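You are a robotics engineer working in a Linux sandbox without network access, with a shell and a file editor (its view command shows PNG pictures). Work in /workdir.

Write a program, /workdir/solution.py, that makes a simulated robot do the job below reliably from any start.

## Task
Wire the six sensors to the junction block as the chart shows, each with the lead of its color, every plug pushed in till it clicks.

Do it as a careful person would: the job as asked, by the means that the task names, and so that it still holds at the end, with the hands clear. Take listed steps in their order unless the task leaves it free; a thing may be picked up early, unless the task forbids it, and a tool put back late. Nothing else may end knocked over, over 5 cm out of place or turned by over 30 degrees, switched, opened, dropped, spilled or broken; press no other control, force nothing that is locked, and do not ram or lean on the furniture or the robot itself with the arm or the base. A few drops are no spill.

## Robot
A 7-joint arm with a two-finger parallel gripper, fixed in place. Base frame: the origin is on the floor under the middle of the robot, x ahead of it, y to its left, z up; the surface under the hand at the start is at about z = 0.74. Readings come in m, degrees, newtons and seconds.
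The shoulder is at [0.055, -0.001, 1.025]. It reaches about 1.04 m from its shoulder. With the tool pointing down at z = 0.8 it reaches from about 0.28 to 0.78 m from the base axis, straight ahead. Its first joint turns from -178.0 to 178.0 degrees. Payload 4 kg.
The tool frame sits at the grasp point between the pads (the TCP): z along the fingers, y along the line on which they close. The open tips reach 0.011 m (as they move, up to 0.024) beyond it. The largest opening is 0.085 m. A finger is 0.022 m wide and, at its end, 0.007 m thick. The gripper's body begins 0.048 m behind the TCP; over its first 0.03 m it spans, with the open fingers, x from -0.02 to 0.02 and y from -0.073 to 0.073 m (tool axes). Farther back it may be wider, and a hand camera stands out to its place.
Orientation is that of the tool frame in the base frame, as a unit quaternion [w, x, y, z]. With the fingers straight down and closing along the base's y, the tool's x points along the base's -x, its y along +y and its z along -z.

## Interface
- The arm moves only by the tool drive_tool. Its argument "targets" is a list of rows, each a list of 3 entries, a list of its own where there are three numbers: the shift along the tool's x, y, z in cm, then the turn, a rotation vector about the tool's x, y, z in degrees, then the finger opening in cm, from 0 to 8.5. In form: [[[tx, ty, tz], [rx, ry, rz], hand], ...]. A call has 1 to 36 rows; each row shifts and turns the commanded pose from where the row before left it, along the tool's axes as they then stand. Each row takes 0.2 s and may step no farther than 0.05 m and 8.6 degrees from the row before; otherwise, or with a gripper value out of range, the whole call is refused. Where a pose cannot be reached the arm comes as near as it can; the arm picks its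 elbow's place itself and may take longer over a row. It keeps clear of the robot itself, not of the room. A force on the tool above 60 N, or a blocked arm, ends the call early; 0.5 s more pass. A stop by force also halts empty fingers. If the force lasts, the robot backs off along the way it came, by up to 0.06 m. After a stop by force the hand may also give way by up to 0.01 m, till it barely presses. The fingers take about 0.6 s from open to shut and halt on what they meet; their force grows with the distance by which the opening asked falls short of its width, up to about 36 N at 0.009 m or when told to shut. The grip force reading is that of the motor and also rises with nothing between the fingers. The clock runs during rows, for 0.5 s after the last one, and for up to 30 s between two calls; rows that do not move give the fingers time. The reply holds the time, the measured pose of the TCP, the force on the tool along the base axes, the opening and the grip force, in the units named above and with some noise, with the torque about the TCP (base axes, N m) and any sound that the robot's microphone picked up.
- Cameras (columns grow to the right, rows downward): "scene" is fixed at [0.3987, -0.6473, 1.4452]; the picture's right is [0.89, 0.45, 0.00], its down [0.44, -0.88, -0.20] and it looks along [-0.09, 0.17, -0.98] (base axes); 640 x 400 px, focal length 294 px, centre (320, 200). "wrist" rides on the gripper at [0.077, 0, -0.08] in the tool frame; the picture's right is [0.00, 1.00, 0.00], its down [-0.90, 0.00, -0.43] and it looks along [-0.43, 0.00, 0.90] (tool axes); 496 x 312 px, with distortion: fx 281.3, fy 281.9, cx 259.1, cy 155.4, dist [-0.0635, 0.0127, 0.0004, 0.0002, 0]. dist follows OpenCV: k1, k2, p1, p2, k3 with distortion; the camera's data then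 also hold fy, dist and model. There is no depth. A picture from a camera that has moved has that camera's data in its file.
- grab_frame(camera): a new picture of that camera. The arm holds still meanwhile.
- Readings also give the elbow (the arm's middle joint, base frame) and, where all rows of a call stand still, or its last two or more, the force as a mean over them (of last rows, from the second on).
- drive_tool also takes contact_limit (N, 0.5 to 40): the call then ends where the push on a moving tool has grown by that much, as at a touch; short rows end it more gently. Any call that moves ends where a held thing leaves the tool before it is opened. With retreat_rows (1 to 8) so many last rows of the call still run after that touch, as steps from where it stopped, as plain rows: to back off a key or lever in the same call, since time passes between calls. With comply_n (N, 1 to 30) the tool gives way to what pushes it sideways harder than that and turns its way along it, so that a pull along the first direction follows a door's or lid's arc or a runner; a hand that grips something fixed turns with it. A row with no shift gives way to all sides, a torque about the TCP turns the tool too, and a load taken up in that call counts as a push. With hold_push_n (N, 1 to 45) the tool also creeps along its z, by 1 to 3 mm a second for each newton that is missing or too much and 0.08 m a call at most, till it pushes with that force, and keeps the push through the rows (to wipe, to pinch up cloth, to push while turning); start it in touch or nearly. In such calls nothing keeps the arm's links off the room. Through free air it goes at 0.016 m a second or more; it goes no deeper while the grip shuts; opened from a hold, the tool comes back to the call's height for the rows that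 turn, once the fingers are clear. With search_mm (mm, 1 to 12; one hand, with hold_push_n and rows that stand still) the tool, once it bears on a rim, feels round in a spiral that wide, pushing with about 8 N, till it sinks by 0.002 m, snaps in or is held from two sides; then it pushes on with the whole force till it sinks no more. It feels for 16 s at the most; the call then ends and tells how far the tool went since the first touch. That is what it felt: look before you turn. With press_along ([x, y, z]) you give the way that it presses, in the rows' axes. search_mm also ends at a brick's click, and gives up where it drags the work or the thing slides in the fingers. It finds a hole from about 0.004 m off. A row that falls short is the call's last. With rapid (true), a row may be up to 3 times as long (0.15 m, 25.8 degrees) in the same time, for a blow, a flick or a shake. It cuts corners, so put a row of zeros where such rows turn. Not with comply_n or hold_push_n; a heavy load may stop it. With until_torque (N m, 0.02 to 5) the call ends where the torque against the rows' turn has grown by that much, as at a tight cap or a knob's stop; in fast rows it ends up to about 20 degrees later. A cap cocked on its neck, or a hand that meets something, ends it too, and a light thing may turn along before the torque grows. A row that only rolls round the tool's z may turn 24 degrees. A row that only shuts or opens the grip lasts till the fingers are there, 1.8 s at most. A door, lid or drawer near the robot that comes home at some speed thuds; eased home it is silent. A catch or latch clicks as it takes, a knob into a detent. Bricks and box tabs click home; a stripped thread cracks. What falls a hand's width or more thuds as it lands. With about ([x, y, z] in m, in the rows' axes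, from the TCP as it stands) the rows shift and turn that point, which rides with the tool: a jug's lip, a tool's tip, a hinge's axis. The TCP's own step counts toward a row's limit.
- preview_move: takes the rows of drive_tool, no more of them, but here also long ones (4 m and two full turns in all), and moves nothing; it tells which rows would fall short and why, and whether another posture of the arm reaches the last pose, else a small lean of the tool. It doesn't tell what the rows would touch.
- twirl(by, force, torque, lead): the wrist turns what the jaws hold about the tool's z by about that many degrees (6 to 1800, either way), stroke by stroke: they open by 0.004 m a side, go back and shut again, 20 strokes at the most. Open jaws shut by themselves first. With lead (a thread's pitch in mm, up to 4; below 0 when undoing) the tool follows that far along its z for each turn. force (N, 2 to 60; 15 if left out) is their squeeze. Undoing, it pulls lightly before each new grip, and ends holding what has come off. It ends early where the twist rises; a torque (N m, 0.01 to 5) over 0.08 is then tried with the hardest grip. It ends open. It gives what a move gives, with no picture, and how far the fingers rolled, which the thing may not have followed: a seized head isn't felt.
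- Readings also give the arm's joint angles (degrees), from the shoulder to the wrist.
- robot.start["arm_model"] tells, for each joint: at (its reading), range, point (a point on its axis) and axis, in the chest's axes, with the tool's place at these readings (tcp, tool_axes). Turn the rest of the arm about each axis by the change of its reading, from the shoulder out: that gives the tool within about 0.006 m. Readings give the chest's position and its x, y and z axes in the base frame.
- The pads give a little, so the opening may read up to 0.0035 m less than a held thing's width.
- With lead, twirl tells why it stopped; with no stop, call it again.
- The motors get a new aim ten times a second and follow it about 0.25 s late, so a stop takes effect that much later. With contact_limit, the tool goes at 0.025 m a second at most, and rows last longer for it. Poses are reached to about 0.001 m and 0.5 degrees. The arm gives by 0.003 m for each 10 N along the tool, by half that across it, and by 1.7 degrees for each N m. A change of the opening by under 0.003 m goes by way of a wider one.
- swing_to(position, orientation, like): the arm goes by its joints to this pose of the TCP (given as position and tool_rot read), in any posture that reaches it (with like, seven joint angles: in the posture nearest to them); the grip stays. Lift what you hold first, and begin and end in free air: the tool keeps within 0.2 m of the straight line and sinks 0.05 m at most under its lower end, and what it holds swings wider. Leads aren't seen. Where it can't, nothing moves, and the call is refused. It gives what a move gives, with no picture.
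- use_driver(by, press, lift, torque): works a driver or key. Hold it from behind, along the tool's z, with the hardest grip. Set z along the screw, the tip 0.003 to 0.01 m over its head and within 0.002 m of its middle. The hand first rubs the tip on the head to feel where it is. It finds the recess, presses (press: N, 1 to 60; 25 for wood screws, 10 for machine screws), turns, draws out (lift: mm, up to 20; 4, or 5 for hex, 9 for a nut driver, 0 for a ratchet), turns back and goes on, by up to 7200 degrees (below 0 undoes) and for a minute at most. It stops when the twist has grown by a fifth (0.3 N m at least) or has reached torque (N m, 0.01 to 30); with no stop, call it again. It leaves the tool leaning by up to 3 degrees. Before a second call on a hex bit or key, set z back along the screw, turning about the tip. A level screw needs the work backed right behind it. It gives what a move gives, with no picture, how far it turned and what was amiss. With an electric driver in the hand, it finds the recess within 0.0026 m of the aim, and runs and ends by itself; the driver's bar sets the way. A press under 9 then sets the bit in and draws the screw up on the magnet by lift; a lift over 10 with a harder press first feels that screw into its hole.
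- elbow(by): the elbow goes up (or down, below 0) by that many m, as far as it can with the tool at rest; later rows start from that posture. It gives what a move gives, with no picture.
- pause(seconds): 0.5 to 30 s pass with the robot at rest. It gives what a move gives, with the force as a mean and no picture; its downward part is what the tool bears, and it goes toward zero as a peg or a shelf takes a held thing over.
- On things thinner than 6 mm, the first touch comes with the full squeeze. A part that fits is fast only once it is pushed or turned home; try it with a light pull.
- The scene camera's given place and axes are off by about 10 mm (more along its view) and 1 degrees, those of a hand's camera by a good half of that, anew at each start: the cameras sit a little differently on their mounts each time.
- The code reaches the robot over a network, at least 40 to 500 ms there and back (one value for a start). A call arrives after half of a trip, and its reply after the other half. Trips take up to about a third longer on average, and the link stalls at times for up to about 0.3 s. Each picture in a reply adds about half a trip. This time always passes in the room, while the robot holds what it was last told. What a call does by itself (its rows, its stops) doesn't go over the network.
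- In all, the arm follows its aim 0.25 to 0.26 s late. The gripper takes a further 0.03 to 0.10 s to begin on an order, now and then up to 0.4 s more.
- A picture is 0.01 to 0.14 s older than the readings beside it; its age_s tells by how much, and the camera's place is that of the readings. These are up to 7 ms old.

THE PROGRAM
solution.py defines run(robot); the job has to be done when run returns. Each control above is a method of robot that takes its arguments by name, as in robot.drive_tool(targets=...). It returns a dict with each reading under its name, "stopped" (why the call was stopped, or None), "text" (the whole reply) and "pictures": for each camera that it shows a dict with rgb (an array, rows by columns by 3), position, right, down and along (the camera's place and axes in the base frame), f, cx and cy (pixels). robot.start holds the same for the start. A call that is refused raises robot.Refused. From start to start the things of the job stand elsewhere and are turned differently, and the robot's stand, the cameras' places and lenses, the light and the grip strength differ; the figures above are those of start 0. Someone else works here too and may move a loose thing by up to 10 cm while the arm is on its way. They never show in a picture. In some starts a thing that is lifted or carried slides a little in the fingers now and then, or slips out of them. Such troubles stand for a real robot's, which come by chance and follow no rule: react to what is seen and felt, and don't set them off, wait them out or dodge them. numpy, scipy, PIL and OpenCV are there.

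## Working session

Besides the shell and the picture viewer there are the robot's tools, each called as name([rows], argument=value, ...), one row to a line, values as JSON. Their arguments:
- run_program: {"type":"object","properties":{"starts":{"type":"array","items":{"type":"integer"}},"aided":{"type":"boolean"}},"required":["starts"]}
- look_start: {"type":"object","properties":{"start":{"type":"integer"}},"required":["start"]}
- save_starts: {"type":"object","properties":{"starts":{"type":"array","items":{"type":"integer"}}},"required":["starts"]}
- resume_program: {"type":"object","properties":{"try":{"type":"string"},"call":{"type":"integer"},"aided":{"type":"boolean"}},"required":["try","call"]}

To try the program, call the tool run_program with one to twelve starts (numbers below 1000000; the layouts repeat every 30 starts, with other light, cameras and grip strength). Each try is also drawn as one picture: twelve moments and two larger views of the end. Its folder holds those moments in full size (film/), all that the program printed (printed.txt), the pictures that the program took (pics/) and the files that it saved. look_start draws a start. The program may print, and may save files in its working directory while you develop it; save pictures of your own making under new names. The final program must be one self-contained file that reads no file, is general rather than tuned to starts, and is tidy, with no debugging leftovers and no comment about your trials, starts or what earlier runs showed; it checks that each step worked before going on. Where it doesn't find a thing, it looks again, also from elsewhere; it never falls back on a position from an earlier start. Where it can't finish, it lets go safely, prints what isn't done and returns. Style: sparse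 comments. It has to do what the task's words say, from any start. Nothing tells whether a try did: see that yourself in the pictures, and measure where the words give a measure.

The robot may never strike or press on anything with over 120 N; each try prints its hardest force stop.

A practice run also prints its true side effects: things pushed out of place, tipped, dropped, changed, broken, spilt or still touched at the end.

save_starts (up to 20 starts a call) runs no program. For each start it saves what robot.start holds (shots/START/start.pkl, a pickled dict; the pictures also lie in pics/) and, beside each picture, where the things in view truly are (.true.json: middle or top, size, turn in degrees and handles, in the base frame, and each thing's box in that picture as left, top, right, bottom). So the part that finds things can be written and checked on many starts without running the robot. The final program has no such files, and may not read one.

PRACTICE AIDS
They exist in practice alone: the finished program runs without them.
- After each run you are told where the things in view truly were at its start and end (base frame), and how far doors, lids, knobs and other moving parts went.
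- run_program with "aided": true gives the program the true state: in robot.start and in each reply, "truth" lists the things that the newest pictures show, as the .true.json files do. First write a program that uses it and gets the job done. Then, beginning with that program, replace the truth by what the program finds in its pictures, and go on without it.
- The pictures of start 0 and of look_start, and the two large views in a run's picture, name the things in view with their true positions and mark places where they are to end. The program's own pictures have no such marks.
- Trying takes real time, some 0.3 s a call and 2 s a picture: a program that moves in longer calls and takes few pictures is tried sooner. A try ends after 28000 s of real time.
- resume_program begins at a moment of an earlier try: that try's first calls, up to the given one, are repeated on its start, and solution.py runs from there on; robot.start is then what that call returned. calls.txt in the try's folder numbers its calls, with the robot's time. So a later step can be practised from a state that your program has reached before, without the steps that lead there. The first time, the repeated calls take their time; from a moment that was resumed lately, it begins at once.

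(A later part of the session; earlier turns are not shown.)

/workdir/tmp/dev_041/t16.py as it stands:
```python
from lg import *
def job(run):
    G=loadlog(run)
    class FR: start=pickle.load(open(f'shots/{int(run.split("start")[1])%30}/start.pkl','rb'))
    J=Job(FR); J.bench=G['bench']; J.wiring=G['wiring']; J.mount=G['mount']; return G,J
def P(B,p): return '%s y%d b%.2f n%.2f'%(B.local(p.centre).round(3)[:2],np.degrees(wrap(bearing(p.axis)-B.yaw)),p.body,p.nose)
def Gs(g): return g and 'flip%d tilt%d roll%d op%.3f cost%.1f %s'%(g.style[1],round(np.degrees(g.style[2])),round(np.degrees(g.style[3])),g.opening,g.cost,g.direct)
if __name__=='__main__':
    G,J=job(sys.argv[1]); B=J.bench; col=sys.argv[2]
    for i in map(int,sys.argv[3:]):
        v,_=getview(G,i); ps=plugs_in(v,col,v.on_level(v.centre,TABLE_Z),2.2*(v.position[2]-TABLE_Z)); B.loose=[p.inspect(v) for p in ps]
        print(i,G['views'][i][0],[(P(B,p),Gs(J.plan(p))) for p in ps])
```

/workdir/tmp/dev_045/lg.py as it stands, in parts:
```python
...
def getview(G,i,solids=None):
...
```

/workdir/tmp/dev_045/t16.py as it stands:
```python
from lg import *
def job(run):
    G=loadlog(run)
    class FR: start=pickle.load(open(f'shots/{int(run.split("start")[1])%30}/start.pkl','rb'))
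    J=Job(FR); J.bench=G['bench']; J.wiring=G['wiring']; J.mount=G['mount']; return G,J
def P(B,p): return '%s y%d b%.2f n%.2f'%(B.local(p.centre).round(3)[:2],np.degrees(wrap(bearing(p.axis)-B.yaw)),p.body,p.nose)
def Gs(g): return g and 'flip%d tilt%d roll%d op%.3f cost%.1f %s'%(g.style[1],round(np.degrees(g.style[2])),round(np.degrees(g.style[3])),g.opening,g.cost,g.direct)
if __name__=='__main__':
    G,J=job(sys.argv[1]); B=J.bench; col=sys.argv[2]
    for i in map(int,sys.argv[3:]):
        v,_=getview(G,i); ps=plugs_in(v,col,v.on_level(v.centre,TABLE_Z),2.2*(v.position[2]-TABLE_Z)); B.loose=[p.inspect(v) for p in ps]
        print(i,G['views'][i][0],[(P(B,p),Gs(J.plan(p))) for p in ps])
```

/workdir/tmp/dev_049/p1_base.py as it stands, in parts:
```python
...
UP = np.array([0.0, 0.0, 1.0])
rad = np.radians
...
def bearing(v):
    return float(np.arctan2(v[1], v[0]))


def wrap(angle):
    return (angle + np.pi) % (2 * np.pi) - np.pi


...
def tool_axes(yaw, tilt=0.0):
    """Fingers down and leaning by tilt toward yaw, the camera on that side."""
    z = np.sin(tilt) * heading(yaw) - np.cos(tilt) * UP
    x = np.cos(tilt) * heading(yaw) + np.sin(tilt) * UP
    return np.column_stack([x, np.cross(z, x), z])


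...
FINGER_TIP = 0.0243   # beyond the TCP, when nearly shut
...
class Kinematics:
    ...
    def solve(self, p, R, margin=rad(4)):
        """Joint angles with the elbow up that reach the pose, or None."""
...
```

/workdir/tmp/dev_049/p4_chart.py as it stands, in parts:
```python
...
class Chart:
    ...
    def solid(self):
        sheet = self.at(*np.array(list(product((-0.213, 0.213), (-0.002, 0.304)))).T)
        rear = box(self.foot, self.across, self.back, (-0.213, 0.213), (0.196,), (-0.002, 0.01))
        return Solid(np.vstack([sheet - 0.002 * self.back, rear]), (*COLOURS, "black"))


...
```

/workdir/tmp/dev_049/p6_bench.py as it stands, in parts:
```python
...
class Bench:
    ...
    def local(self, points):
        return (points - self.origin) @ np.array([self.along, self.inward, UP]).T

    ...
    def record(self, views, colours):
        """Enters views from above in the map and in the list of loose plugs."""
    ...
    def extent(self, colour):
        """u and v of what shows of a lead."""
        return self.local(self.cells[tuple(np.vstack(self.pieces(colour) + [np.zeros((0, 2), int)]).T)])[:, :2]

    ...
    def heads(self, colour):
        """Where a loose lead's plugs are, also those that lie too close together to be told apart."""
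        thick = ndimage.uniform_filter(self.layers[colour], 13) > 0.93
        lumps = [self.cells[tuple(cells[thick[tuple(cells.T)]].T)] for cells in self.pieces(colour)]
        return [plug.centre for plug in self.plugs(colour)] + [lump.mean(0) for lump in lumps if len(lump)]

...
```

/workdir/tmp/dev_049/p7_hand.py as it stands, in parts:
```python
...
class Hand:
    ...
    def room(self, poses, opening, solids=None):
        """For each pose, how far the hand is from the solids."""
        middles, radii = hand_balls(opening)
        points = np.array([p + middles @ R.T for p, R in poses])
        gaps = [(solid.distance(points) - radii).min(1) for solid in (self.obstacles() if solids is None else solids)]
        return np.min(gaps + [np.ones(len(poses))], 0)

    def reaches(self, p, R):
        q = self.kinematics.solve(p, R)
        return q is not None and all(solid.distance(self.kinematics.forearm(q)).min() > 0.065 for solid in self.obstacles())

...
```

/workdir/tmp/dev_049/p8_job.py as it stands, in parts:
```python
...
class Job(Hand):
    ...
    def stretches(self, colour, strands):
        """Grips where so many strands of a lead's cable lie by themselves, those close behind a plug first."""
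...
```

View /workdir/tmp/a.png

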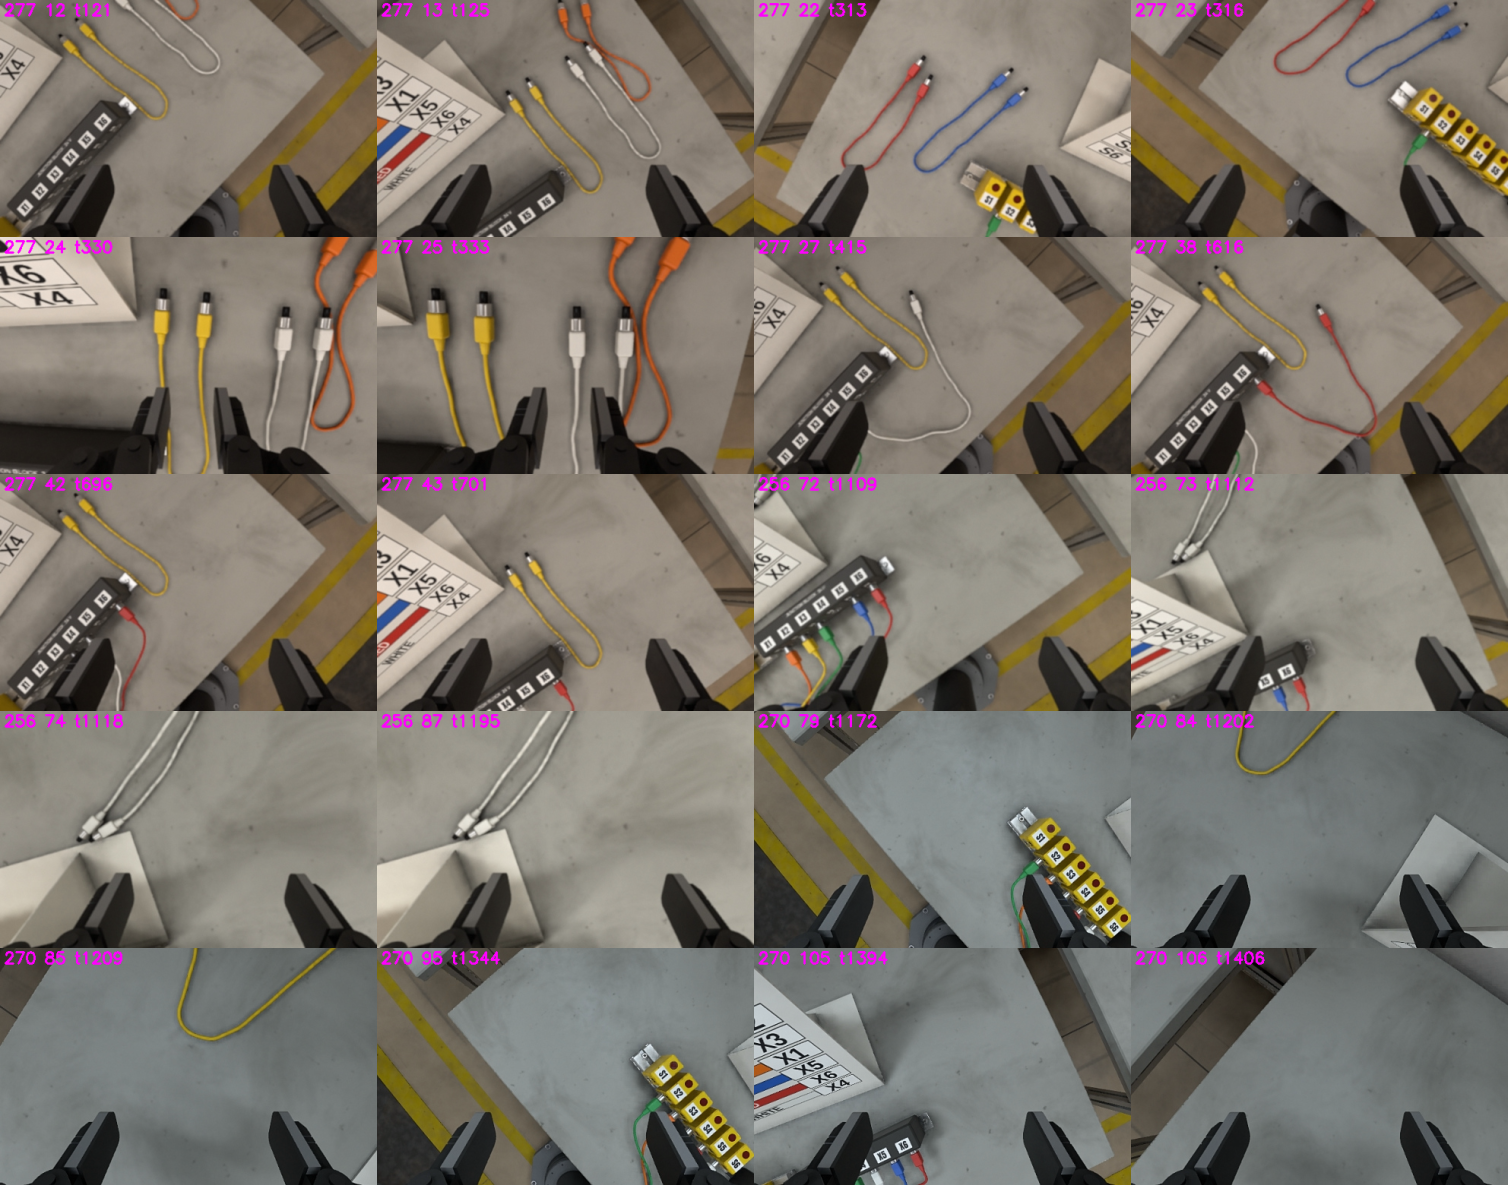

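```bash
cd /workdir; cat > dev/t32.py <<'EOF'
from t16 import *
run,col,*idx=sys.argv[1].split(',')
G,J=job(run); B=J.bench
for i in idx: B.record([getview(G,int(i))[0]],[col])
print('chart',B.local(B.chart.solid().corners).round(3).tolist(), 'base',B.local(np.zeros(3)).round(3))
e=B.extent(col); print(len(e),e.min(0),e.max(0),[B.local(h).round(3) for h in B.heads(col)])
for n in (1,2):
    for middle,along,opening,ahead in J.stretches(col,n):
        out=[]
        for way in (1,-1):
          for tilt in rad(np.array([0,15,30,40])):
            R = tool_axes(bearing(way * along), tilt * np.sign(way * along @ middle))
            p = middle + (0.001 + 0.011 * np.sin(tilt)) * UP - FINGER_TIP * R[:, 2]
            out.append('%s%s%s'%('R' if J.room([(p,R)],opening)[0]>0.004 else '-','K' if J.kinematics.solve(p,R) is not None else '-','F' if J.reaches(p,R) else '-'))
        print(n,B.local(middle).round(3)[:2],'r%.2f'%np.linalg.norm(middle[:2]),'yaw rel radial',round(np.degrees(wrap(bearing(along)-bearing(middle)))),opening,round(ahead,3),out)
EOF
python3 dev/t32.py 049_start256,white,72,73,74; cat dev/p4_chart.py | sed -n 1,45p
```

```text
chart [[-0.233, 0.08, 0.0], [-0.237, 0.233, 0.265], [0.193, 0.09, 0.0], [0.189, 0.243, 0.265], [-0.238, 0.279, 0.0], [-0.238, 0.279, 0.012], [0.188, 0.289, 0.0], [0.188, 0.289, 0.012]] base [ 0.1   -0.475 -0.74 ]
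1598 [ 0.1125  -0.04125] [0.70375 0.42125] []
1 [0.21  0.359] r0.84 yaw rel radial -49 0.026 0.793 ['R--', 'R--', '-K-', '-K-', 'R--', '---', '-K-', '-K-']
1 [0.21  0.359] r0.84 yaw rel radial -49 0.014 0.793 ['R--', 'R--', '-K-', '-K-', 'R--', '---', '-K-', '-K-']
1 [0.209 0.358] r0.84 yaw rel radial -48 0.026 0.793 ['R--', 'RK-', '-K-', '-K-', 'R--', '-K-', '-K-', '-K-']
1 [0.209 0.358] r0.84 yaw rel radial -48 0.014 0.793 ['R--', 'RK-', '-K-', '-K-', 'R--', '-K-', '-K-', '-K-']
1 [0.203 0.354] r0.83 yaw rel radial -46 0.026 0.797 ['R--', 'RK-', '-K-', '-K-', 'R--', '-K-', '-K-', '-K-']
1 [0.203 0.354] r0.83 yaw rel radial -46 0.014 0.797 ['R--', 'RK-', '-K-', '-K-', 'R--', '-K-', '-K-', '-K-']
1 [0.222 0.367] r0.85 yaw rel radial -47 0.026 0.792 ['R--', 'R--', '-K-', '-K-', 'R--', '---', '-K-', '-K-']
1 [0.222 0.367] r0.85 yaw rel radial -47 0.014 0.792 ['R--', 'R--', '-K-', '-K-', 'R--', '---', '-K-', '-K-']
1 [0.211 0.359] r0.84 yaw rel radial -49 0.026 0.794 ['R--', 'R--', '-K-', '-K-', 'R--', '---', '-K-', '-K-']
1 [0.211 0.359] r0.84 yaw rel radial -49 0.014 0.794 ['R--', 'R--', '-K-', '-K-', 'R--', '---', '-K-', '-K-']
1 [0.212 0.361] r0.84 yaw rel radial -49 0.026 0.794 ['R--', 'R--', '-K-', '-K-', 'R--', '---', '-K-', '-K-']
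1 [0.212 0.361] r0.84 yaw rel radial -49 0.014 0.794 ['R--', 'R--', '-K-', '-K-', 'R--', '---', '-K-', '-K-']
1 [0.2   0.351] r0.83 yaw rel radial -45 0.026 0.797 ['R--', '-K-', '-K-', '-K-', '---', '-K-', '-K-', '-K-']
1 [0.2   0.351] r0.83 yaw rel radial -45 0.014 0.797 ['R--', '-K-', '-K-', '-K-', '---', '-K-', '-K-', '-K-']
1 [0.218 0.365] r0.85 yaw rel radial -48 0.026 0.791 ['R--', 'R--', '-K-', '-K-', 'R--', '---', '-K-', '-K-']
1 [0.218 0.365] r0.85 yaw rel radial -48 0.014 0.791 ['R--', 'R--', '-K-', '-K-', 'R--', '---', '-K-', '-K-']
1 [0.197 0.349] r0.83 yaw rel radial -45 0.026 0.801 ['R--', '-K-', '-K-', '-K-', '---', '-K-', '-K-', '-K-']
1 [0.197 0.349] r0.83 yaw rel radial -45 0.014 0.801 ['R--', '-K-', '-K-', '-K-', '---', '-K-', '-K-', '-K-']
1 [0.219 0.365] r0.85 yaw rel radial -48 0.026 0.79 ['R--', 'R--', '-K-', '-K-', 'R--', '---', '-K-', '-K-']
1 [0.219 0.365] r0.85 yaw rel radial -48 0.014 0.79 ['R--', 'R--', '-K-', '-K-', 'R--', '---', '-K-', '-K-']
1 [0.227 0.37 ] r0.85 yaw rel radial -47 0.026 0.791 ['R--', 'R--', '-K-', '-K-', 'R--', '---', '-K-', '-K-']
1 [0.227 0.37 ] r0.85 yaw rel radial -47 0.014 0.791 ['R--', 'R--', '-K-', '-K-', 'R--', '---', '-K-', '-K-']
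1 [0.224 0.369] r0.85 yaw rel radial -47 0.026 0.79 ['R--', 'R--', '-K-', '-K-', 'R--', '---', '-K-', '-K-']
1 [0.224 0.369] r0.85 yaw rel radial -47 0.014 0.79 ['R--', 'R--', '-K-', '-K-', 'R--', '---', '-K-', '-K-']
1 [0.246 0.343] r0.83 yaw rel radial -45 0.026 0.822 ['R--', '-K-', '-K-', '-K-', '---', '-K-', '-K-', '-K-']
1 [0.246 0.343] r0.83 yaw rel radial -45 0.014 0.822 ['R--', '-K-', '-K-', '-K-', '---', '-K-', '-K-', '-K-']
1 [0.205 0.355] r0.84 yaw rel radial -47 0.026 0.798 ['R--', 'RK-', '-K-', '-K-', 'R--', '-K-', '-K-', '-K-']
1 [0.205 0.355] r0.84 yaw rel radial -47 0.014 0.798 ['R--', 'RK-', '-K-', '-K-', 'R--', '-K-', '-K-', '-K-']
1 [0.238 0.337] r0.82 yaw rel radial -46 0.026 0.824 ['R--', '-K-', '-K-', '-K-', '---', '-K-', '-K-', '-K-']
1 [0.238 0.337] r0.82 yaw rel radial -46 0.014 0.824 ['R--', '-K-', '-K-', '-K-', '---', '-K-', '-K-', '-K-']
1 [0.254 0.349] r0.84 yaw rel radial -41 0.026 0.821 ['R--', '-K-', '-K-', '-K-', '---', '-K-', '-K-', '-K-']
1 [0.254 0.349] r0.84 yaw rel radial -41 0.014 0.821 ['R--', '-K-', '-K-', '-K-', '---', '-K-', '-K-', '-K-']
1 [0.254 0.349] r0.84 yaw rel radial -41 0.026 0.819 ['R--', '-K-', '-K-', '-K-', '---', '-K-', '-K-', '-K-']
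1 [0.254 0.349] r0.84 yaw rel radial -41 0.014 0.819 ['R--', '-K-', '-K-', '-K-', '---', '-K-', '-K-', '-K-']
1 [0.194 0.347] r0.83 yaw rel radial -44 0.026 0.8 ['R--', '-K-', '-K-', '-K-', '---', '-K-', '-K-', '-K-']
1 [0.194 0.347] r0.83 yaw rel radial -44 0.014 0.8 ['R--', '-K-', '-K-', '-K-', '---', '-K-', '-K-', '-K-']
1 [0.2   0.352] r0.83 yaw rel radial -45 0.026 0.799 ['R--', 'RK-', '-K-', '-K-', 'R--', '-K-', '-K-', '-K-']
1 [0.2   0.352] r0.83 yaw rel radial -45 0.014 0.799 ['R--', 'RK-', '-K-', '-K-', 'R--', '-K-', '-K-', '-K-']
1 [0.26  0.354] r0.84 yaw rel radial -36 0.026 0.815 ['R--', '-K-', '-K-', '-K-', '---', '-K-', '-K-', '-K-']
1 [0.26  0.354] r0.84 yaw rel radial -36 0.014 0.815 ['R--', '-K-', '-K-', '-K-', '---', '-K-', '-K-', '-K-']
1 [0.253 0.348] r0.84 yaw rel radial -42 0.026 0.818 ['R--', '-K-', '-K-', '-K-', '---', '-K-', '-K-', '-K-']
1 [0.253 0.348] r0.84 yaw rel radial -42 0.014 0.818 ['R--', '-K-', '-K-', '-K-', '---', '-K-', '-K-', '-K-']
1 [0.26  0.354] r0.84 yaw rel radial -36 0.026 0.816 ['R--', '-K-', '-K-', '-K-', '---', '-K-', '-K-', '-K-']
1 [0.26  0.354] r0.84 yaw rel radial -36 0.014 0.816 ['R--', '-K-', '-K-', '-K-', '---', '-K-', '-K-', '-K-']
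1 [0.241 0.339] r0.83 yaw rel radial -46 0.026 0.822 ['R--', '-K-', '-K-', '-K-', '---', '-K-', '-K-', '-K-']
1 [0.241 0.339] r0.83 yaw rel radial -46 0.014 0.822 ['R--', '-K-', '-K-', '-K-', '---', '-K-', '-K-', '-K-']
1 [0.261 0.355] r0.84 yaw rel radial -36 0.026 0.815 ['R--', '-K-', '-K-', '-K-', '---', '-K-', '-K-', '-K-']
1 [0.261 0.355] r0.84 yaw rel radial -36 0.014 0.815 ['R--', '-K-', '-K-', '-K-', '---', '-K-', '-K-', '-K-']
1 [0.23  0.373] r0.86 yaw rel radial -46 0.026 0.787 ['R--', 'R--', '-K-', '-K-', 'R--', '---', '-K-', '-K-']
1 [0.23  0.373] r0.86 yaw rel radial -46 0.014 0.787 ['R--', 'R--', '-K-', '-K-', 'R--', '---', '-K-', '-K-']
1 [0.234 0.334] r0.82 yaw rel radial -46 0.026 0.825 ['R--', '-K-', '-K-', '-K-', '---', '-K-', '-K-', '-K-']
1 [0.234 0.334] r0.82 yaw rel radial -46 0.014 0.825 ['R--', '-K-', '-K-', '-K-', '---', '-K-', '-K-', '-K-']
1 [0.232 0.374] r0.86 yaw rel radial -46 0.026 0.79 ['R--', 'R--', '-K-', '-K-', 'R--', '---', '-K-', '-K-']
1 [0.232 0.374] r0.86 yaw rel radial -46 0.014 0.79 ['R--', 'R--', '-K-', '-K-', 'R--', '---', '-K-', '-K-']
1 [0.191 0.345] r0.82 yaw rel radial -44 0.026 0.801 ['R--', '-K-', '-K-', '-K-', '---', '-K-', '-K-', '-K-']
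1 [0.191 0.345] r0.82 yaw rel radial -44 0.014 0.801 ['R--', '-K-', '-K-', '-K-', '---', '-K-', '-K-', '-K-']
1 [0.262 0.356] r0.85 yaw rel radial -36 0.026 0.816 ['R--', '-K-', '-K-', '-K-', '---', '-K-', '-K-', '-K-']
1 [0.262 0.356] r0.85 yaw rel radial -36 0.014 0.816 ['R--', '-K-', '-K-', '-K-', '---', '-K-', '-K-', '-K-']
1 [0.189 0.343] r0.82 yaw rel radial -45 0.026 0.803 ['R--', '-K-', '-K-', '-K-', '---', '-K-', '-K-', '-K-']
1 [0.189 0.343] r0.82 yaw rel radial -45 0.014 0.803 ['R--', '-K-', '-K-', '-K-', '---', '-K-', '-K-', '-K-']
1 [0.263 0.356] r0.85 yaw rel radial -35 0.026 0.815 ['R--', '-K-', '-K-', '-K-', '---', '-K-', '-K-', '-K-']
1 [0.263 0.356] r0.85 yaw rel radial -35 0.014 0.815 ['R--', '-K-', '-K-', '-K-', '---', '-K-', '-K-', '-K-']
1 [0.189 0.343] r0.82 yaw rel radial -45 0.026 0.804 ['R--', '-K-', '-K-', '-K-', '---', '-K-', '-K-', '-K-']
1 [0.189 0.343] r0.82 yaw rel radial -45 0.014 0.804 ['R--', '-K-', '-K-', '-K-', '---', '-K-', '-K-', '-K-']
1 [0.193 0.346] r0.83 yaw rel radial -45 0.026 0.802 ['R--', '-K-', '-K-', '-K-', '---', '-K-', '-K-', '-K-']
1 [0.193 0.346] r0.83 yaw rel radial -45 0.014 0.802 ['R--', '-K-', '-K-', '-K-', '---', '-K-', '-K-', '-K-']
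1 [0.266 0.36 ] r0.85 yaw rel radial -34 0.026 0.815 ['R--', '-K-', '-K-', '-K-', '---', '-K-', '-K-', '-K-']
1 [0.266 0.36 ] r0.85 yaw rel radial -34 0.014 0.815 ['R--', '-K-', '-K-', '-K-', '---', '-K-', '-K-', '-K-']
1 [0.19  0.344] r0.82 yaw rel radial -44 0.026 0.803 ['R--', '-K-', '-K-', '-K-', '---', '-K-', '-K-', '-K-']
1 [0.19  0.344] r0.82 yaw rel radial -44 0.014 0.803 ['R--', '-K-', '-K-', '-K-', '---', '-K-', '-K-', '-K-']
1 [0.19  0.344] r0.82 yaw rel radial -44 0.026 0.805 ['R--', '-K-', '-K-', '-K-', '---', '-K-', '-K-', '-K-']
1 [0.19  0.344] r0.82 yaw rel radial -44 0.014 0.805 ['R--', '-K-', '-K-', '-K-', '---', '-K-', '-K-', '-K-']
1 [0.186 0.34 ] r0.82 yaw rel radial -45 0.026 0.804 ['R--', '-K-', '-K-', '-K-', '---', '-K-', '-K-', '-K-']
1 [0.186 0.34 ] r0.82 yaw rel radial -45 0.014 0.804 ['R--', '-K-', '-K-', '-K-', '---', '-K-', '-K-', '-K-']
1 [0.226 0.329] r0.81 yaw rel radial -46 0.026 0.83 ['R--', '-K-', '-K-', '-K-', '---', '-K-', '-K-', '-K-']
1 [0.226 0.329] r0.81 yaw rel radial -46 0.014 0.83 ['R--', '-K-', '-K-', '-K-', '---', '-K-', '-K-', '-K-']
1 [0.224 0.328] r0.81 yaw rel radial -47 0.026 0.828 ['R--', '-K-', '-K-', '-K-', '---', '-K-', '-K-', '-K-']
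1 [0.224 0.328] r0.81 yaw rel radial -47 0.014 0.828 ['R--', '-K-', '-K-', '-K-', '---', '-K-', '-K-', '-K-']
1 [0.238 0.379] r0.86 yaw rel radial -44 0.026 0.787 ['R--', 'R--', '-K-', '-K-', 'R--', '---', '-K-', '-K-']
1 [0.238 0.379] r0.86 yaw rel radial -44 0.014 0.787 ['R--', 'R--', '-K-', '-K-', 'R--', '---', '-K-', '-K-']
1 [0.239 0.379] r0.87 yaw rel radial -44 0.026 0.786 ['R--', 'R--', '-K-', '-K-', 'R--', '---', '-K-', '-K-']
1 [0.239 0.379] r0.87 yaw rel radial -44 0.014 0.786 ['R--', 'R--', '-K-', '-K-', 'R--', '---', '-K-', '-K-']
1 [0.219 0.324] r0.81 yaw rel radial -48 0.026 0.83 ['R--', '-K-', '-K-', '-K-', '---', '-K-', '-K-', '-K-']
1 [0.219 0.324] r0.81 yaw rel radial -48 0.014 0.83 ['R--', '-K-', '-K-', '-K-', '---', '-K-', '-K-', '-K-']
1 [0.271 0.365] r0.86 yaw rel radial -33 0.026 0.811 ['R--', 'R--', '-K-', '-K-', 'R--', '---', '-K-', '-K-']
1 [0.271 0.365] r0.86 yaw rel radial -33 0.014 0.811 ['R--', 'R--', '-K-', '-K-', 'R--', '---', '-K-', '-K-']
1 [0.22  0.325] r0.81 yaw rel radial -48 0.026 0.831 ['R--', '-K-', '-K-', '-K-', '---', '-K-', '-K-', '-K-']
1 [0.22  0.325] r0.81 yaw rel radial -48 0.014 0.831 ['R--', '-K-', '-K-', '-K-', '---', '-K-', '-K-', '-K-']
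1 [0.184 0.339] r0.82 yaw rel radial -45 0.026 0.805 ['R--', '-K-', '-K-', '-K-', '---', '-K-', '-K-', '-K-']
1 [0.184 0.339] r0.82 yaw rel radial -45 0.014 0.805 ['R--', '-K-', '-K-', '-K-', '---', '-K-', '-K-', '-K-']
1 [0.274 0.367] r0.86 yaw rel radial -32 0.026 0.811 ['R--', 'R--', '-K-', '-K-', 'R--', '---', '-K-', '-K-']
1 [0.274 0.367] r0.86 yaw rel radial -32 0.014 0.811 ['R--', 'R--', '-K-', '-K-', 'R--', '---', '-K-', '-K-']
1 [0.22  0.325] r0.81 yaw rel radial -47 0.026 0.832 ['R--', '-K-', '-K-', '-K-', '---', '-K-', '-K-', '-K-']
1 [0.22  0.325] r0.81 yaw rel radial -47 0.014 0.832 ['R--', '-K-', '-K-', '-K-', '---', '-K-', '-K-', '-K-']
1 [0.241 0.38 ] r0.87 yaw rel radial -44 0.026 0.785 ['R--', 'R--', '-K-', '-K-', 'R--', 'R--', '-K-', '-K-']
1 [0.241 0.38 ] r0.87 yaw rel radial -44 0.014 0.785 ['R--', 'R--', '-K-', '-K-', 'R--', 'R--', '-K-', '-K-']
1 [0.274 0.368] r0.86 yaw rel radial -31 0.026 0.81 ['R--', 'R--', '-K-', '-K-', 'R--', '---', '-K-', '-K-']
1 [0.274 0.368] r0.86 yaw rel radial -31 0.014 0.81 ['R--', 'R--', '-K-', '-K-', 'R--', '---', '-K-', '-K-']
1 [0.182 0.337] r0.82 yaw rel radial -47 0.026 0.807 ['R--', '-K-', '-K-', '-K-', '---', '-K-', '-K-', '-K-']
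1 [0.182 0.337] r0.82 yaw rel radial -47 0.014 0.807 ['R--', '-K-', '-K-', '-K-', '---', '-K-', '-K-', '-K-']
1 [0.242 0.382] r0.87 yaw rel radial -43 0.026 0.785 ['R--', 'R--', '-K-', '-K-', 'R--', 'R--', '-K-', '-K-']
1 [0.242 0.382] r0.87 yaw rel radial -43 0.014 0.785 ['R--', 'R--', '-K-', '-K-', 'R--', 'R--', '-K-', '-K-']
1 [0.276 0.37 ] r0.86 yaw rel radial -30 0.026 0.807 ['R--', 'R--', '-K-', '-K-', 'R--', '---', '-K-', '-K-']
1 [0.276 0.37 ] r0.86 yaw rel radial -30 0.014 0.807 ['R--', 'R--', '-K-', '-K-', 'R--', '---', '-K-', '-K-']
1 [0.213 0.32 ] r0.80 yaw rel radial -48 0.026 0.834 ['---', '-K-', '-K-', '-K-', '---', '-K-', '-K-', '-K-']
1 [0.213 0.32 ] r0.80 yaw rel radial -48 0.014 0.834 ['---', '-K-', '-K-', '-K-', '---', '-K-', '-K-', '-K-']
1 [0.279 0.373] r0.87 yaw rel radial -30 0.026 0.807 ['R--', 'R--', '-K-', '-K-', 'R--', '---', '-K-', '-K-']
1 [0.279 0.373] r0.87 yaw rel radial -30 0.014 0.807 ['R--', 'R--', '-K-', '-K-', 'R--', '---', '-K-', '-K-']
1 [0.213 0.32 ] r0.80 yaw rel radial -48 0.026 0.833 ['---', '-K-', '-K-', '-K-', '---', '-K-', '-K-', '-K-']
1 [0.213 0.32 ] r0.80 yaw rel radial -48 0.014 0.833 ['---', '-K-', '-K-', '-K-', '---', '-K-', '-K-', '-K-']
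1 [0.211 0.319] r0.80 yaw rel radial -48 0.026 0.833 ['---', '-K-', '-K-', '-K-', '---', '-K-', '-K-', '-K-']
1 [0.211 0.319] r0.80 yaw rel radial -48 0.014 0.833 ['---', '-K-', '-K-', '-K-', '---', '-K-', '-K-', '-K-']
1 [0.21  0.318] r0.80 yaw rel radial -48 0.026 0.833 ['---', '-K-', '-K-', '-K-', '---', '-K-', '-K-', '-K-']
1 [0.21  0.318] r0.80 yaw rel radial -48 0.014 0.833 ['---', '-K-', '-K-', '-K-', '---', '-K-', '-K-', '-K-']
1 [0.211 0.319] r0.80 yaw rel radial -49 0.026 0.834 ['---', '-K-', '-K-', '-K-', '---', '-K-', '-K-', '-K-']
1 [0.211 0.319] r0.80 yaw rel radial -49 0.014 0.834 ['---', '-K-', '-K-', '-K-', '---', '-K-', '-K-', '-K-']
1 [0.247 0.385] r0.87 yaw rel radial -43 0.026 0.782 ['R--', 'R--', 'RK-', '-K-', 'R--', 'R--', '-K-', '-K-']
1 [0.247 0.385] r0.87 yaw rel radial -43 0.014 0.782 ['R--', 'R--', 'RK-', '-K-', 'R--', 'R--', '-K-', '-K-']
1 [0.282 0.376] r0.87 yaw rel radial -30 0.026 0.806 ['R--', 'R--', '-K-', '-K-', 'R--', '---', '-K-', '-K-']
1 [0.282 0.376] r0.87 yaw rel radial -30 0.014 0.806 ['R--', 'R--', '-K-', '-K-', 'R--', '---', '-K-', '-K-']
1 [0.176 0.332] r0.81 yaw rel radial -48 0.026 0.812 ['---', '-K-', '-K-', '-K-', '---', '-K-', '-K-', '-K-']
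1 [0.176 0.332] r0.81 yaw rel radial -48 0.014 0.812 ['---', '-K-', '-K-', '-K-', '---', '-K-', '-K-', '-K-']
1 [0.174 0.331] r0.81 yaw rel radial -48 0.026 0.812 ['---', '-K-', '-K-', '-K-', '---', '-K-', '-K-', '-K-']
1 [0.174 0.331] r0.81 yaw rel radial -48 0.014 0.812 ['---', '-K-', '-K-', '-K-', '---', '-K-', '-K-', '-K-']
1 [0.283 0.377] r0.87 yaw rel radial -30 0.026 0.805 ['R--', 'R--', '-K-', '-K-', 'R--', '---', '-K-', '-K-']
1 [0.283 0.377] r0.87 yaw rel radial -30 0.014 0.805 ['R--', 'R--', '-K-', '-K-', 'R--', '---', '-K-', '-K-']
1 [0.173 0.33 ] r0.81 yaw rel radial -49 0.026 0.812 ['---', '-K-', '-K-', '-K-', '---', '-K-', '-K-', '-K-']
1 [0.173 0.33 ] r0.81 yaw rel radial -49 0.014 0.812 ['---', '-K-', '-K-', '-K-', '---', '-K-', '-K-', '-K-']
1 [0.252 0.389] r0.88 yaw rel radial -43 0.026 0.781 ['R--', 'R--', 'RK-', '-K-', 'R--', 'R--', '-K-', '-K-']
1 [0.252 0.389] r0.88 yaw rel radial -43 0.014 0.781 ['R--', 'R--', 'RK-', '-K-', 'R--', 'R--', '-K-', '-K-']
1 [0.203 0.314] r0.80 yaw rel radial -52 0.026 0.834 ['---', '-K-', '-K-', '-K-', '---', '-K-', '-K-', '-K-']
1 [0.203 0.314] r0.80 yaw rel radial -52 0.014 0.834 ['---', '-K-', '-K-', '-K-', '---', '-K-', '-K-', '-K-']
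1 [0.252 0.389] r0.88 yaw rel radial -43 0.026 0.781 ['R--', 'R--', 'RK-', '-K-', 'R--', 'R--', '-K-', '-K-']
1 [0.252 0.389] r0.88 yaw rel radial -43 0.014 0.781 ['R--', 'R--', 'RK-', '-K-', 'R--', 'R--', '-K-', '-K-']
1 [0.171 0.329] r0.81 yaw rel radial -50 0.014 0.814 ['---', '-K-', '-K-', '-K-', '---', '-K-', '-K-', '-K-']
< truncated lines 138-236 >
... 0.803 ['R--', '-K-', '-K-', '-K-', '---', '-K-', '-K-', '-K-']
2 [0.189 0.343] r0.82 yaw rel radial -45 0.014 0.803 ['R--', '-K-', '-K-', '-K-', '---', '-K-', '-K-', '-K-']
2 [0.263 0.356] r0.85 yaw rel radial -35 0.026 0.815 ['R--', '-K-', '-K-', '-K-', '---', '-K-', '-K-', '-K-']
2 [0.263 0.356] r0.85 yaw rel radial -35 0.014 0.815 ['R--', '-K-', '-K-', '-K-', '---', '-K-', '-K-', '-K-']
2 [0.189 0.343] r0.82 yaw rel radial -45 0.026 0.804 ['R--', '-K-', '-K-', '-K-', '---', '-K-', '-K-', '-K-']
2 [0.189 0.343] r0.82 yaw rel radial -45 0.014 0.804 ['R--', '-K-', '-K-', '-K-', '---', '-K-', '-K-', '-K-']
2 [0.193 0.346] r0.83 yaw rel radial -45 0.026 0.802 ['R--', '-K-', '-K-', '-K-', '---', '-K-', '-K-', '-K-']
2 [0.193 0.346] r0.83 yaw rel radial -45 0.014 0.802 ['R--', '-K-', '-K-', '-K-', '---', '-K-', '-K-', '-K-']
2 [0.266 0.36 ] r0.85 yaw rel radial -34 0.026 0.815 ['R--', '-K-', '-K-', '-K-', '---', '-K-', '-K-', '-K-']
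2 [0.266 0.36 ] r0.85 yaw rel radial -34 0.014 0.815 ['R--', '-K-', '-K-', '-K-', '---', '-K-', '-K-', '-K-']
2 [0.19  0.344] r0.82 yaw rel radial -44 0.026 0.803 ['R--', '-K-', '-K-', '-K-', '---', '-K-', '-K-', '-K-']
2 [0.19  0.344] r0.82 yaw rel radial -44 0.014 0.803 ['R--', '-K-', '-K-', '-K-', '---', '-K-', '-K-', '-K-']
2 [0.19  0.344] r0.82 yaw rel radial -44 0.026 0.805 ['R--', '-K-', '-K-', '-K-', '---', '-K-', '-K-', '-K-']
2 [0.19  0.344] r0.82 yaw rel radial -44 0.014 0.805 ['R--', '-K-', '-K-', '-K-', '---', '-K-', '-K-', '-K-']
2 [0.186 0.34 ] r0.82 yaw rel radial -45 0.026 0.804 ['R--', '-K-', '-K-', '-K-', '---', '-K-', '-K-', '-K-']
2 [0.186 0.34 ] r0.82 yaw rel radial -45 0.014 0.804 ['R--', '-K-', '-K-', '-K-', '---', '-K-', '-K-', '-K-']
2 [0.226 0.329] r0.81 yaw rel radial -46 0.026 0.83 ['R--', '-K-', '-K-', '-K-', '---', '-K-', '-K-', '-K-']
2 [0.226 0.329] r0.81 yaw rel radial -46 0.014 0.83 ['R--', '-K-', '-K-', '-K-', '---', '-K-', '-K-', '-K-']
2 [0.224 0.328] r0.81 yaw rel radial -47 0.026 0.828 ['R--', '-K-', '-K-', '-K-', '---', '-K-', '-K-', '-K-']
2 [0.224 0.328] r0.81 yaw rel radial -47 0.014 0.828 ['R--', '-K-', '-K-', '-K-', '---', '-K-', '-K-', '-K-']
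2 [0.238 0.379] r0.86 yaw rel radial -44 0.026 0.787 ['R--', 'R--', '-K-', '-K-', 'R--', '---', '-K-', '-K-']
2 [0.238 0.379] r0.86 yaw rel radial -44 0.014 0.787 ['R--', 'R--', '-K-', '-K-', 'R--', '---', '-K-', '-K-']
2 [0.239 0.379] r0.87 yaw rel radial -44 0.026 0.786 ['R--', 'R--', '-K-', '-K-', 'R--', '---', '-K-', '-K-']
2 [0.239 0.379] r0.87 yaw rel radial -44 0.014 0.786 ['R--', 'R--', '-K-', '-K-', 'R--', '---', '-K-', '-K-']
2 [0.219 0.324] r0.81 yaw rel radial -48 0.026 0.83 ['R--', '-K-', '-K-', '-K-', '---', '-K-', '-K-', '-K-']
2 [0.219 0.324] r0.81 yaw rel radial -48 0.014 0.83 ['R--', '-K-', '-K-', '-K-', '---', '-K-', '-K-', '-K-']
2 [0.271 0.365] r0.86 yaw rel radial -33 0.026 0.811 ['R--', 'R--', '-K-', '-K-', 'R--', '---', '-K-', '-K-']
2 [0.271 0.365] r0.86 yaw rel radial -33 0.014 0.811 ['R--', 'R--', '-K-', '-K-', 'R--', '---', '-K-', '-K-']
2 [0.22  0.325] r0.81 yaw rel radial -48 0.026 0.831 ['R--', '-K-', '-K-', '-K-', '---', '-K-', '-K-', '-K-']
2 [0.22  0.325] r0.81 yaw rel radial -48 0.014 0.831 ['R--', '-K-', '-K-', '-K-', '---', '-K-', '-K-', '-K-']
2 [0.184 0.339] r0.82 yaw rel radial -45 0.026 0.805 ['R--', '-K-', '-K-', '-K-', '---', '-K-', '-K-', '-K-']
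2 [0.184 0.339] r0.82 yaw rel radial -45 0.014 0.805 ['R--', '-K-', '-K-', '-K-', '---', '-K-', '-K-', '-K-']
2 [0.274 0.367] r0.86 yaw rel radial -32 0.026 0.811 ['R--', 'R--', '-K-', '-K-', 'R--', '---', '-K-', '-K-']
2 [0.274 0.367] r0.86 yaw rel radial -32 0.014 0.811 ['R--', 'R--', '-K-', '-K-', 'R--', '---', '-K-', '-K-']
2 [0.22  0.325] r0.81 yaw rel radial -47 0.026 0.832 ['R--', '-K-', '-K-', '-K-', '---', '-K-', '-K-', '-K-']
2 [0.22  0.325] r0.81 yaw rel radial -47 0.014 0.832 ['R--', '-K-', '-K-', '-K-', '---', '-K-', '-K-', '-K-']
2 [0.241 0.38 ] r0.87 yaw rel radial -44 0.026 0.785 ['R--', 'R--', '-K-', '-K-', 'R--', 'R--', '-K-', '-K-']
2 [0.241 0.38 ] r0.87 yaw rel radial -44 0.014 0.785 ['R--', 'R--', '-K-', '-K-', 'R--', 'R--', '-K-', '-K-']
2 [0.274 0.368] r0.86 yaw rel radial -31 0.026 0.81 ['R--', 'R--', '-K-', '-K-', 'R--', '---', '-K-', '-K-']
2 [0.274 0.368] r0.86 yaw rel radial -31 0.014 0.81 ['R--', 'R--', '-K-', '-K-', 'R--', '---', '-K-', '-K-']
2 [0.182 0.337] r0.82 yaw rel radial -47 0.026 0.807 ['R--', '-K-', '-K-', '-K-', '---', '-K-', '-K-', '-K-']
2 [0.182 0.337] r0.82 yaw rel radial -47 0.014 0.807 ['R--', '-K-', '-K-', '-K-', '---', '-K-', '-K-', '-K-']
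2 [0.242 0.382] r0.87 yaw rel radial -43 0.026 0.785 ['R--', 'R--', '-K-', '-K-', 'R--', 'R--', '-K-', '-K-']
2 [0.242 0.382] r0.87 yaw rel radial -43 0.014 0.785 ['R--', 'R--', '-K-', '-K-', 'R--', 'R--', '-K-', '-K-']
2 [0.276 0.37 ] r0.86 yaw rel radial -30 0.026 0.807 ['R--', 'R--', '-K-', '-K-', 'R--', '---', '-K-', '-K-']
2 [0.276 0.37 ] r0.86 yaw rel radial -30 0.014 0.807 ['R--', 'R--', '-K-', '-K-', 'R--', '---', '-K-', '-K-']
2 [0.213 0.32 ] r0.80 yaw rel radial -48 0.026 0.834 ['---', '-K-', '-K-', '-K-', '---', '-K-', '-K-', '-K-']
2 [0.213 0.32 ] r0.80 yaw rel radial -48 0.014 0.834 ['---', '-K-', '-K-', '-K-', '---', '-K-', '-K-', '-K-']
2 [0.279 0.373] r0.87 yaw rel radial -30 0.026 0.807 ['R--', 'R--', '-K-', '-K-', 'R--', '---', '-K-', '-K-']
2 [0.279 0.373] r0.87 yaw rel radial -30 0.014 0.807 ['R--', 'R--', '-K-', '-K-', 'R--', '---', '-K-', '-K-']
2 [0.213 0.32 ] r0.80 yaw rel radial -48 0.026 0.833 ['---', '-K-', '-K-', '-K-', '---', '-K-', '-K-', '-K-']
2 [0.213 0.32 ] r0.80 yaw rel radial -48 0.014 0.833 ['---', '-K-', '-K-', '-K-', '---', '-K-', '-K-', '-K-']
2 [0.211 0.319] r0.80 yaw rel radial -48 0.026 0.833 ['---', '-K-', '-K-', '-K-', '---', '-K-', '-K-', '-K-']
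2 [0.211 0.319] r0.80 yaw rel radial -48 0.014 0.833 ['---', '-K-', '-K-', '-K-', '---', '-K-', '-K-', '-K-']
2 [0.21  0.318] r0.80 yaw rel radial -48 0.026 0.833 ['---', '-K-', '-K-', '-K-', '---', '-K-', '-K-', '-K-']
2 [0.21  0.318] r0.80 yaw rel radial -48 0.014 0.833 ['---', '-K-', '-K-', '-K-', '---', '-K-', '-K-', '-K-']
2 [0.211 0.319] r0.80 yaw rel radial -49 0.026 0.834 ['---', '-K-', '-K-', '-K-', '---', '-K-', '-K-', '-K-']
2 [0.211 0.319] r0.80 yaw rel radial -49 0.014 0.834 ['---', '-K-', '-K-', '-K-', '---', '-K-', '-K-', '-K-']
2 [0.247 0.385] r0.87 yaw rel radial -43 0.026 0.782 ['R--', 'R--', 'RK-', '-K-', 'R--', 'R--', '-K-', '-K-']
2 [0.247 0.385] r0.87 yaw rel radial -43 0.014 0.782 ['R--', 'R--', 'RK-', '-K-', 'R--', 'R--', '-K-', '-K-']
2 [0.282 0.376] r0.87 yaw rel radial -30 0.026 0.806 ['R--', 'R--', '-K-', '-K-', 'R--', '---', '-K-', '-K-']
2 [0.282 0.376] r0.87 yaw rel radial -30 0.014 0.806 ['R--', 'R--', '-K-', '-K-', 'R--', '---', '-K-', '-K-']
2 [0.176 0.332] r0.81 yaw rel radial -48 0.026 0.812 ['---', '-K-', '-K-', '-K-', '---', '-K-', '-K-', '-K-']
2 [0.176 0.332] r0.81 yaw rel radial -48 0.014 0.812 ['---', '-K-', '-K-', '-K-', '---', '-K-', '-K-', '-K-']
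2 [0.174 0.331] r0.81 yaw rel radial -48 0.026 0.812 ['---', '-K-', '-K-', '-K-', '---', '-K-', '-K-', '-K-']
2 [0.174 0.331] r0.81 yaw rel radial -48 0.014 0.812 ['---', '-K-', '-K-', '-K-', '---', '-K-', '-K-', '-K-']
2 [0.283 0.377] r0.87 yaw rel radial -30 0.026 0.805 ['R--', 'R--', '-K-', '-K-', 'R--', '---', '-K-', '-K-']
2 [0.283 0.377] r0.87 yaw rel radial -30 0.014 0.805 ['R--', 'R--', '-K-', '-K-', 'R--', '---', '-K-', '-K-']
2 [0.173 0.33 ] r0.81 yaw rel radial -49 0.026 0.812 ['---', '-K-', '-K-', '-K-', '---', '-K-', '-K-', '-K-']
2 [0.173 0.33 ] r0.81 yaw rel radial -49 0.014 0.812 ['---', '-K-', '-K-', '-K-', '---', '-K-', '-K-', '-K-']
2 [0.252 0.389] r0.88 yaw rel radial -43 0.026 0.781 ['R--', 'R--', 'RK-', '-K-', 'R--', 'R--', '-K-', '-K-']
2 [0.252 0.389] r0.88 yaw rel radial -43 0.014 0.781 ['R--', 'R--', 'RK-', '-K-', 'R--', 'R--', '-K-', '-K-']
2 [0.203 0.314] r0.80 yaw rel radial -52 0.026 0.834 ['---', '-K-', '-K-', '-K-', '---', '-K-', '-K-', '-K-']
2 [0.203 0.314] r0.80 yaw rel radial -52 0.014 0.834 ['---', '-K-', '-K-', '-K-', '---', '-K-', '-K-', '-K-']
2 [0.252 0.389] r0.88 yaw rel radial -43 0.026 0.781 ['R--', 'R--', 'RK-', '-K-', 'R--', 'R--', '-K-', '-K-']
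2 [0.252 0.389] r0.88 yaw rel radial -43 0.014 0.781 ['R--', 'R--', 'RK-', '-K-', 'R--', 'R--', '-K-', '-K-']
2 [0.171 0.329] r0.81 yaw rel radial -50 0.014 0.814 ['---', '-K-', '-K-', '-K-', '---', '-K-', '-K-', '-K-']
2 [0.202 0.313] r0.79 yaw rel radial -52 0.026 0.835 ['---', '-K-', '-K-', '-K-', '---', '-K-', '-K-', '-K-']
2 [0.202 0.313] r0.79 yaw rel radial -52 0.014 0.835 ['---', '-K-', '-K-', '-K-', '---', '-K-', '-K-', '-K-']
2 [0.2   0.312] r0.79 yaw rel radial -53 0.026 0.836 ['---', '-K-', '-K-', '-K-', '---', '-K-', '-K-', '-K-']
2 [0.2   0.312] r0.79 yaw rel radial -53 0.014 0.836 ['---', '-K-', '-K-', '-K-', '---', '-K-', '-K-', '-K-']
2 [0.255 0.391] r0.88 yaw rel radial -42 0.026 0.781 ['R--', 'R--', 'RK-', '-K-', 'R--', 'R--', '-K-', '-K-']
2 [0.255 0.391] r0.88 yaw rel radial -42 0.014 0.781 ['R--', 'R--', 'RK-', '-K-', 'R--', 'R--', '-K-', '-K-']
2 [0.2   0.312] r0.79 yaw rel radial -54 0.026 0.834 ['---', '-K-', '-K-', '-K-', '---', '-K-', '-K-', '-K-']
2 [0.2   0.312] r0.79 yaw rel radial -54 0.014 0.834 ['---', '-K-', '-K-', '-K-', '---', '-K-', '-K-', '-K-']
2 [0.168 0.327] r0.80 yaw rel radial -51 0.014 0.815 ['---', '-K-', '-K-', '-K-', '---', '-K-', '-K-', '-K-']
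2 [0.254 0.391] r0.88 yaw rel radial -42 0.026 0.778 ['R--', 'R--', 'RK-', '-K-', 'R--', 'R--', '-K-', '-K-']
2 [0.254 0.391] r0.88 yaw rel radial -42 0.014 0.778 ['R--', 'R--', 'RK-', '-K-', 'R--', 'R--', '-K-', '-K-']
2 [0.288 0.383] r0.88 yaw rel radial -32 0.026 0.801 ['R--', 'R--', '-K-', '-K-', 'R--', '---', '-K-', '-K-']
2 [0.288 0.383] r0.88 yaw rel radial -32 0.014 0.801 ['R--', 'R--', '-K-', '-K-', 'R--', '---', '-K-', '-K-']
2 [0.289 0.384] r0.88 yaw rel radial -33 0.026 0.801 ['R--', 'R--', '-K-', '-K-', 'R--', 'R--', '-K-', '-K-']
2 [0.289 0.384] r0.88 yaw rel radial -33 0.014 0.801 ['R--', 'R--', '-K-', '-K-', 'R--', 'R--', '-K-', '-K-']
2 [0.289 0.384] r0.88 yaw rel radial -33 0.026 0.801 ['R--', 'R--', '-K-', '-K-', 'R--', 'R--', '-K-', '-K-']
2 [0.289 0.384] r0.88 yaw rel radial -33 0.014 0.801 ['R--', 'R--', '-K-', '-K-', 'R--', 'R--', '-K-', '-K-']
2 [0.195 0.31 ] r0.79 yaw rel radial -56 0.026 0.838 ['---', '-K-', '-K-', '-K-', '---', '-K-', '-K-', '-K-']
2 [0.195 0.31 ] r0.79 yaw rel radial -56 0.014 0.838 ['---', '-K-', '-K-', '-K-', '---', '-K-', '-K-', '-K-']
2 [0.195 0.309] r0.79 yaw rel radial -56 0.026 0.837 ['---', '-K-', '-K-', '-K-', '---', '-K-', '-K-', '-K-']
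2 [0.261 0.396] r0.89 yaw rel radial -39 0.026 0.781 ['R--', 'R--', 'RK-', '-K-', 'R--', 'R--', '-K-', '-K-']
2 [0.261 0.396] r0.89 yaw rel radial -39 0.014 0.781 ['R--', 'R--', 'RK-', '-K-', 'R--', 'R--', '-K-', '-K-']
2 [0.291 0.386] r0.88 yaw rel radial -33 0.026 0.799 ['R--', 'R--', '-K-', '-K-', 'R--', 'R--', '-K-', '-K-']
2 [0.291 0.386] r0.88 yaw rel radial -33 0.014 0.799 ['R--', 'R--', '-K-', '-K-', 'R--', 'R--', '-K-', '-K-']
2 [0.26  0.395] r0.88 yaw rel radial -39 0.026 0.779 ['R--', 'R--', 'RK-', '-K-', 'R--', 'R--', '-K-', '-K-']
2 [0.26  0.395] r0.88 yaw rel radial -39 0.014 0.779 ['R--', 'R--', 'RK-', '-K-', 'R--', 'R--', '-K-', '-K-']
2 [0.291 0.386] r0.88 yaw rel radial -33 0.026 0.798 ['R--', 'R--', '-K-', '-K-', 'R--', 'R--', '-K-', '-K-']
2 [0.291 0.386] r0.88 yaw rel radial -33 0.014 0.798 ['R--', 'R--', '-K-', '-K-', 'R--', 'R--', '-K-', '-K-']
2 [0.262 0.397] r0.89 yaw rel radial -39 0.026 0.778 ['R--', 'R--', 'RK-', '-K-', 'R--', 'R--', '-K-', '-K-']
2 [0.262 0.397] r0.89 yaw rel radial -39 0.014 0.778 ['R--', 'R--', 'RK-', '-K-', 'R--', 'R--', '-K-', '-K-']
2 [0.293 0.388] r0.88 yaw rel radial -34 0.026 0.798 ['R--', 'R--', '-K-', '-K-', 'R--', 'R--', '-K-', '-K-']
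2 [0.293 0.388] r0.88 yaw rel radial -34 0.014 0.798 ['R--', 'R--', '-K-', '-K-', 'R--', 'R--', '-K-', '-K-']
2 [0.296 0.391] r0.89 yaw rel radial -34 0.014 0.797 ['R--', 'R--', '-K-', '-K-', 'R--', 'R--', '-K-', '-K-']
2 [0.266 0.401] r0.89 yaw rel radial -38 0.026 0.775 ['R--', 'R--', 'RK-', '-K-', 'R--', 'R--', '-K-', '-K-']
2 [0.266 0.401] r0.89 yaw rel radial -38 0.014 0.775 ['R--', 'R--', 'RK-', '-K-', 'R--', 'R--', '-K-', '-K-']
2 [0.299 0.394] r0.89 yaw rel radial -34 0.014 0.796 ['R--', 'R--', '-K-', '-K-', 'R--', 'R--', '-K-', '-K-']
2 [0.271 0.405] r0.90 yaw rel radial -40 0.014 0.774 ['R--', 'R--', 'RK-', '-K-', 'R--', 'R--', '-K-', '-K-']
2 [0.273 0.406] r0.90 yaw rel radial -40 0.014 0.775 ['R--', 'R--', 'RK-', '-K-', 'R--', 'R--', '-K-', '-K-']
2 [0.272 0.406] r0.90 yaw rel radial -40 0.014 0.773 ['R--', 'R--', 'RK-', '-K-', 'R--', 'R--', '-K-', '-K-']
2 [0.303 0.397] r0.90 yaw rel radial -32 0.014 0.795 ['R--', 'R--', '-K-', '-K-', 'R--', 'R--', '-K-', '-K-']


# ------------------------------------------------------------------- chart

CHART_LEAN = rad(30)
CHART_LINES = 0.224 - 0.0337 * np.arange(6)   # up the sheet from its foot


class Chart:
    """The leaning sheet; foot is the middle of its lower edge."""

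    def __init__(self, foot, yaw):
        self.foot, self.yaw = np.array([foot[0], foot[1], TABLE_Z + 0.002]), yaw
        self.back = heading(yaw)
        self.across = np.cross(self.back, UP)
        self.up = np.cos(CHART_LEAN) * UP + np.sin(CHART_LEAN) * self.back

    def at(self, across, up):
        return self.foot + np.asarray(across)[..., None] * self.across + np.asarray(up)[..., None] * self.up

    def solid(self):
        sheet = self.at(*np.array(list(product((-0.213, 0.213), (-0.002, 0.304)))).T)
        rear = box(self.foot, self.across, self.back, (-0.213, 0.213), (0.196,), (-0.002, 0.01))
        return Solid(np.vstack([sheet - 0.002 * self.back, rear]), (*COLOURS, "black"))


def chart_in(view, middle, yaw):
    """The chart behind the rail's middle, found by its coloured bars, or None."""
    coloured = sum(view.maps[name] for name in HUES)
    bar = [(x, 0) for x in (-0.102, -0.09, -0.07, -0.055, 0.055, 0.07, 0.09, 0.102)]
    beside = [(x, y) for x in (-0.09, 0, 0.09) for y in (-0.0168, 0.0168)] + [(-0.114, 0), (0.114, 0)]
    x, y = np.array(bar + beside).T
    weights = np.repeat([1 / len(bar), -1 / len(beside)], [len(bar), len(beside)])

    def scores(image, chart, shifts):
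        points = chart.at(x, y + CHART_LINES[:, None]).reshape(1, -1, 3) + shifts.reshape(-1, 1, 3)
        return (view.sample(image, points).reshape(-1, 6, len(x)) @ weights).sum(1) / 5

    inward, soft = heading(yaw), cv2.GaussianBlur(coloured, (0, 0), 1.5)
    shifts = grid(0.22 * inward, np.cross(inward, UP), inward, (0.7, 0.4), 0.006).reshape(-1, 3)
    best = (-1.0, None)
    for angle in yaw + rad(np.arange(-45, 46, 3)):
        values = scores(soft, Chart(middle, angle), shifts)
        if values.max() > best[0]:
            best = (values.max(), Chart(middle + shifts[values.argmax()], angle))
```

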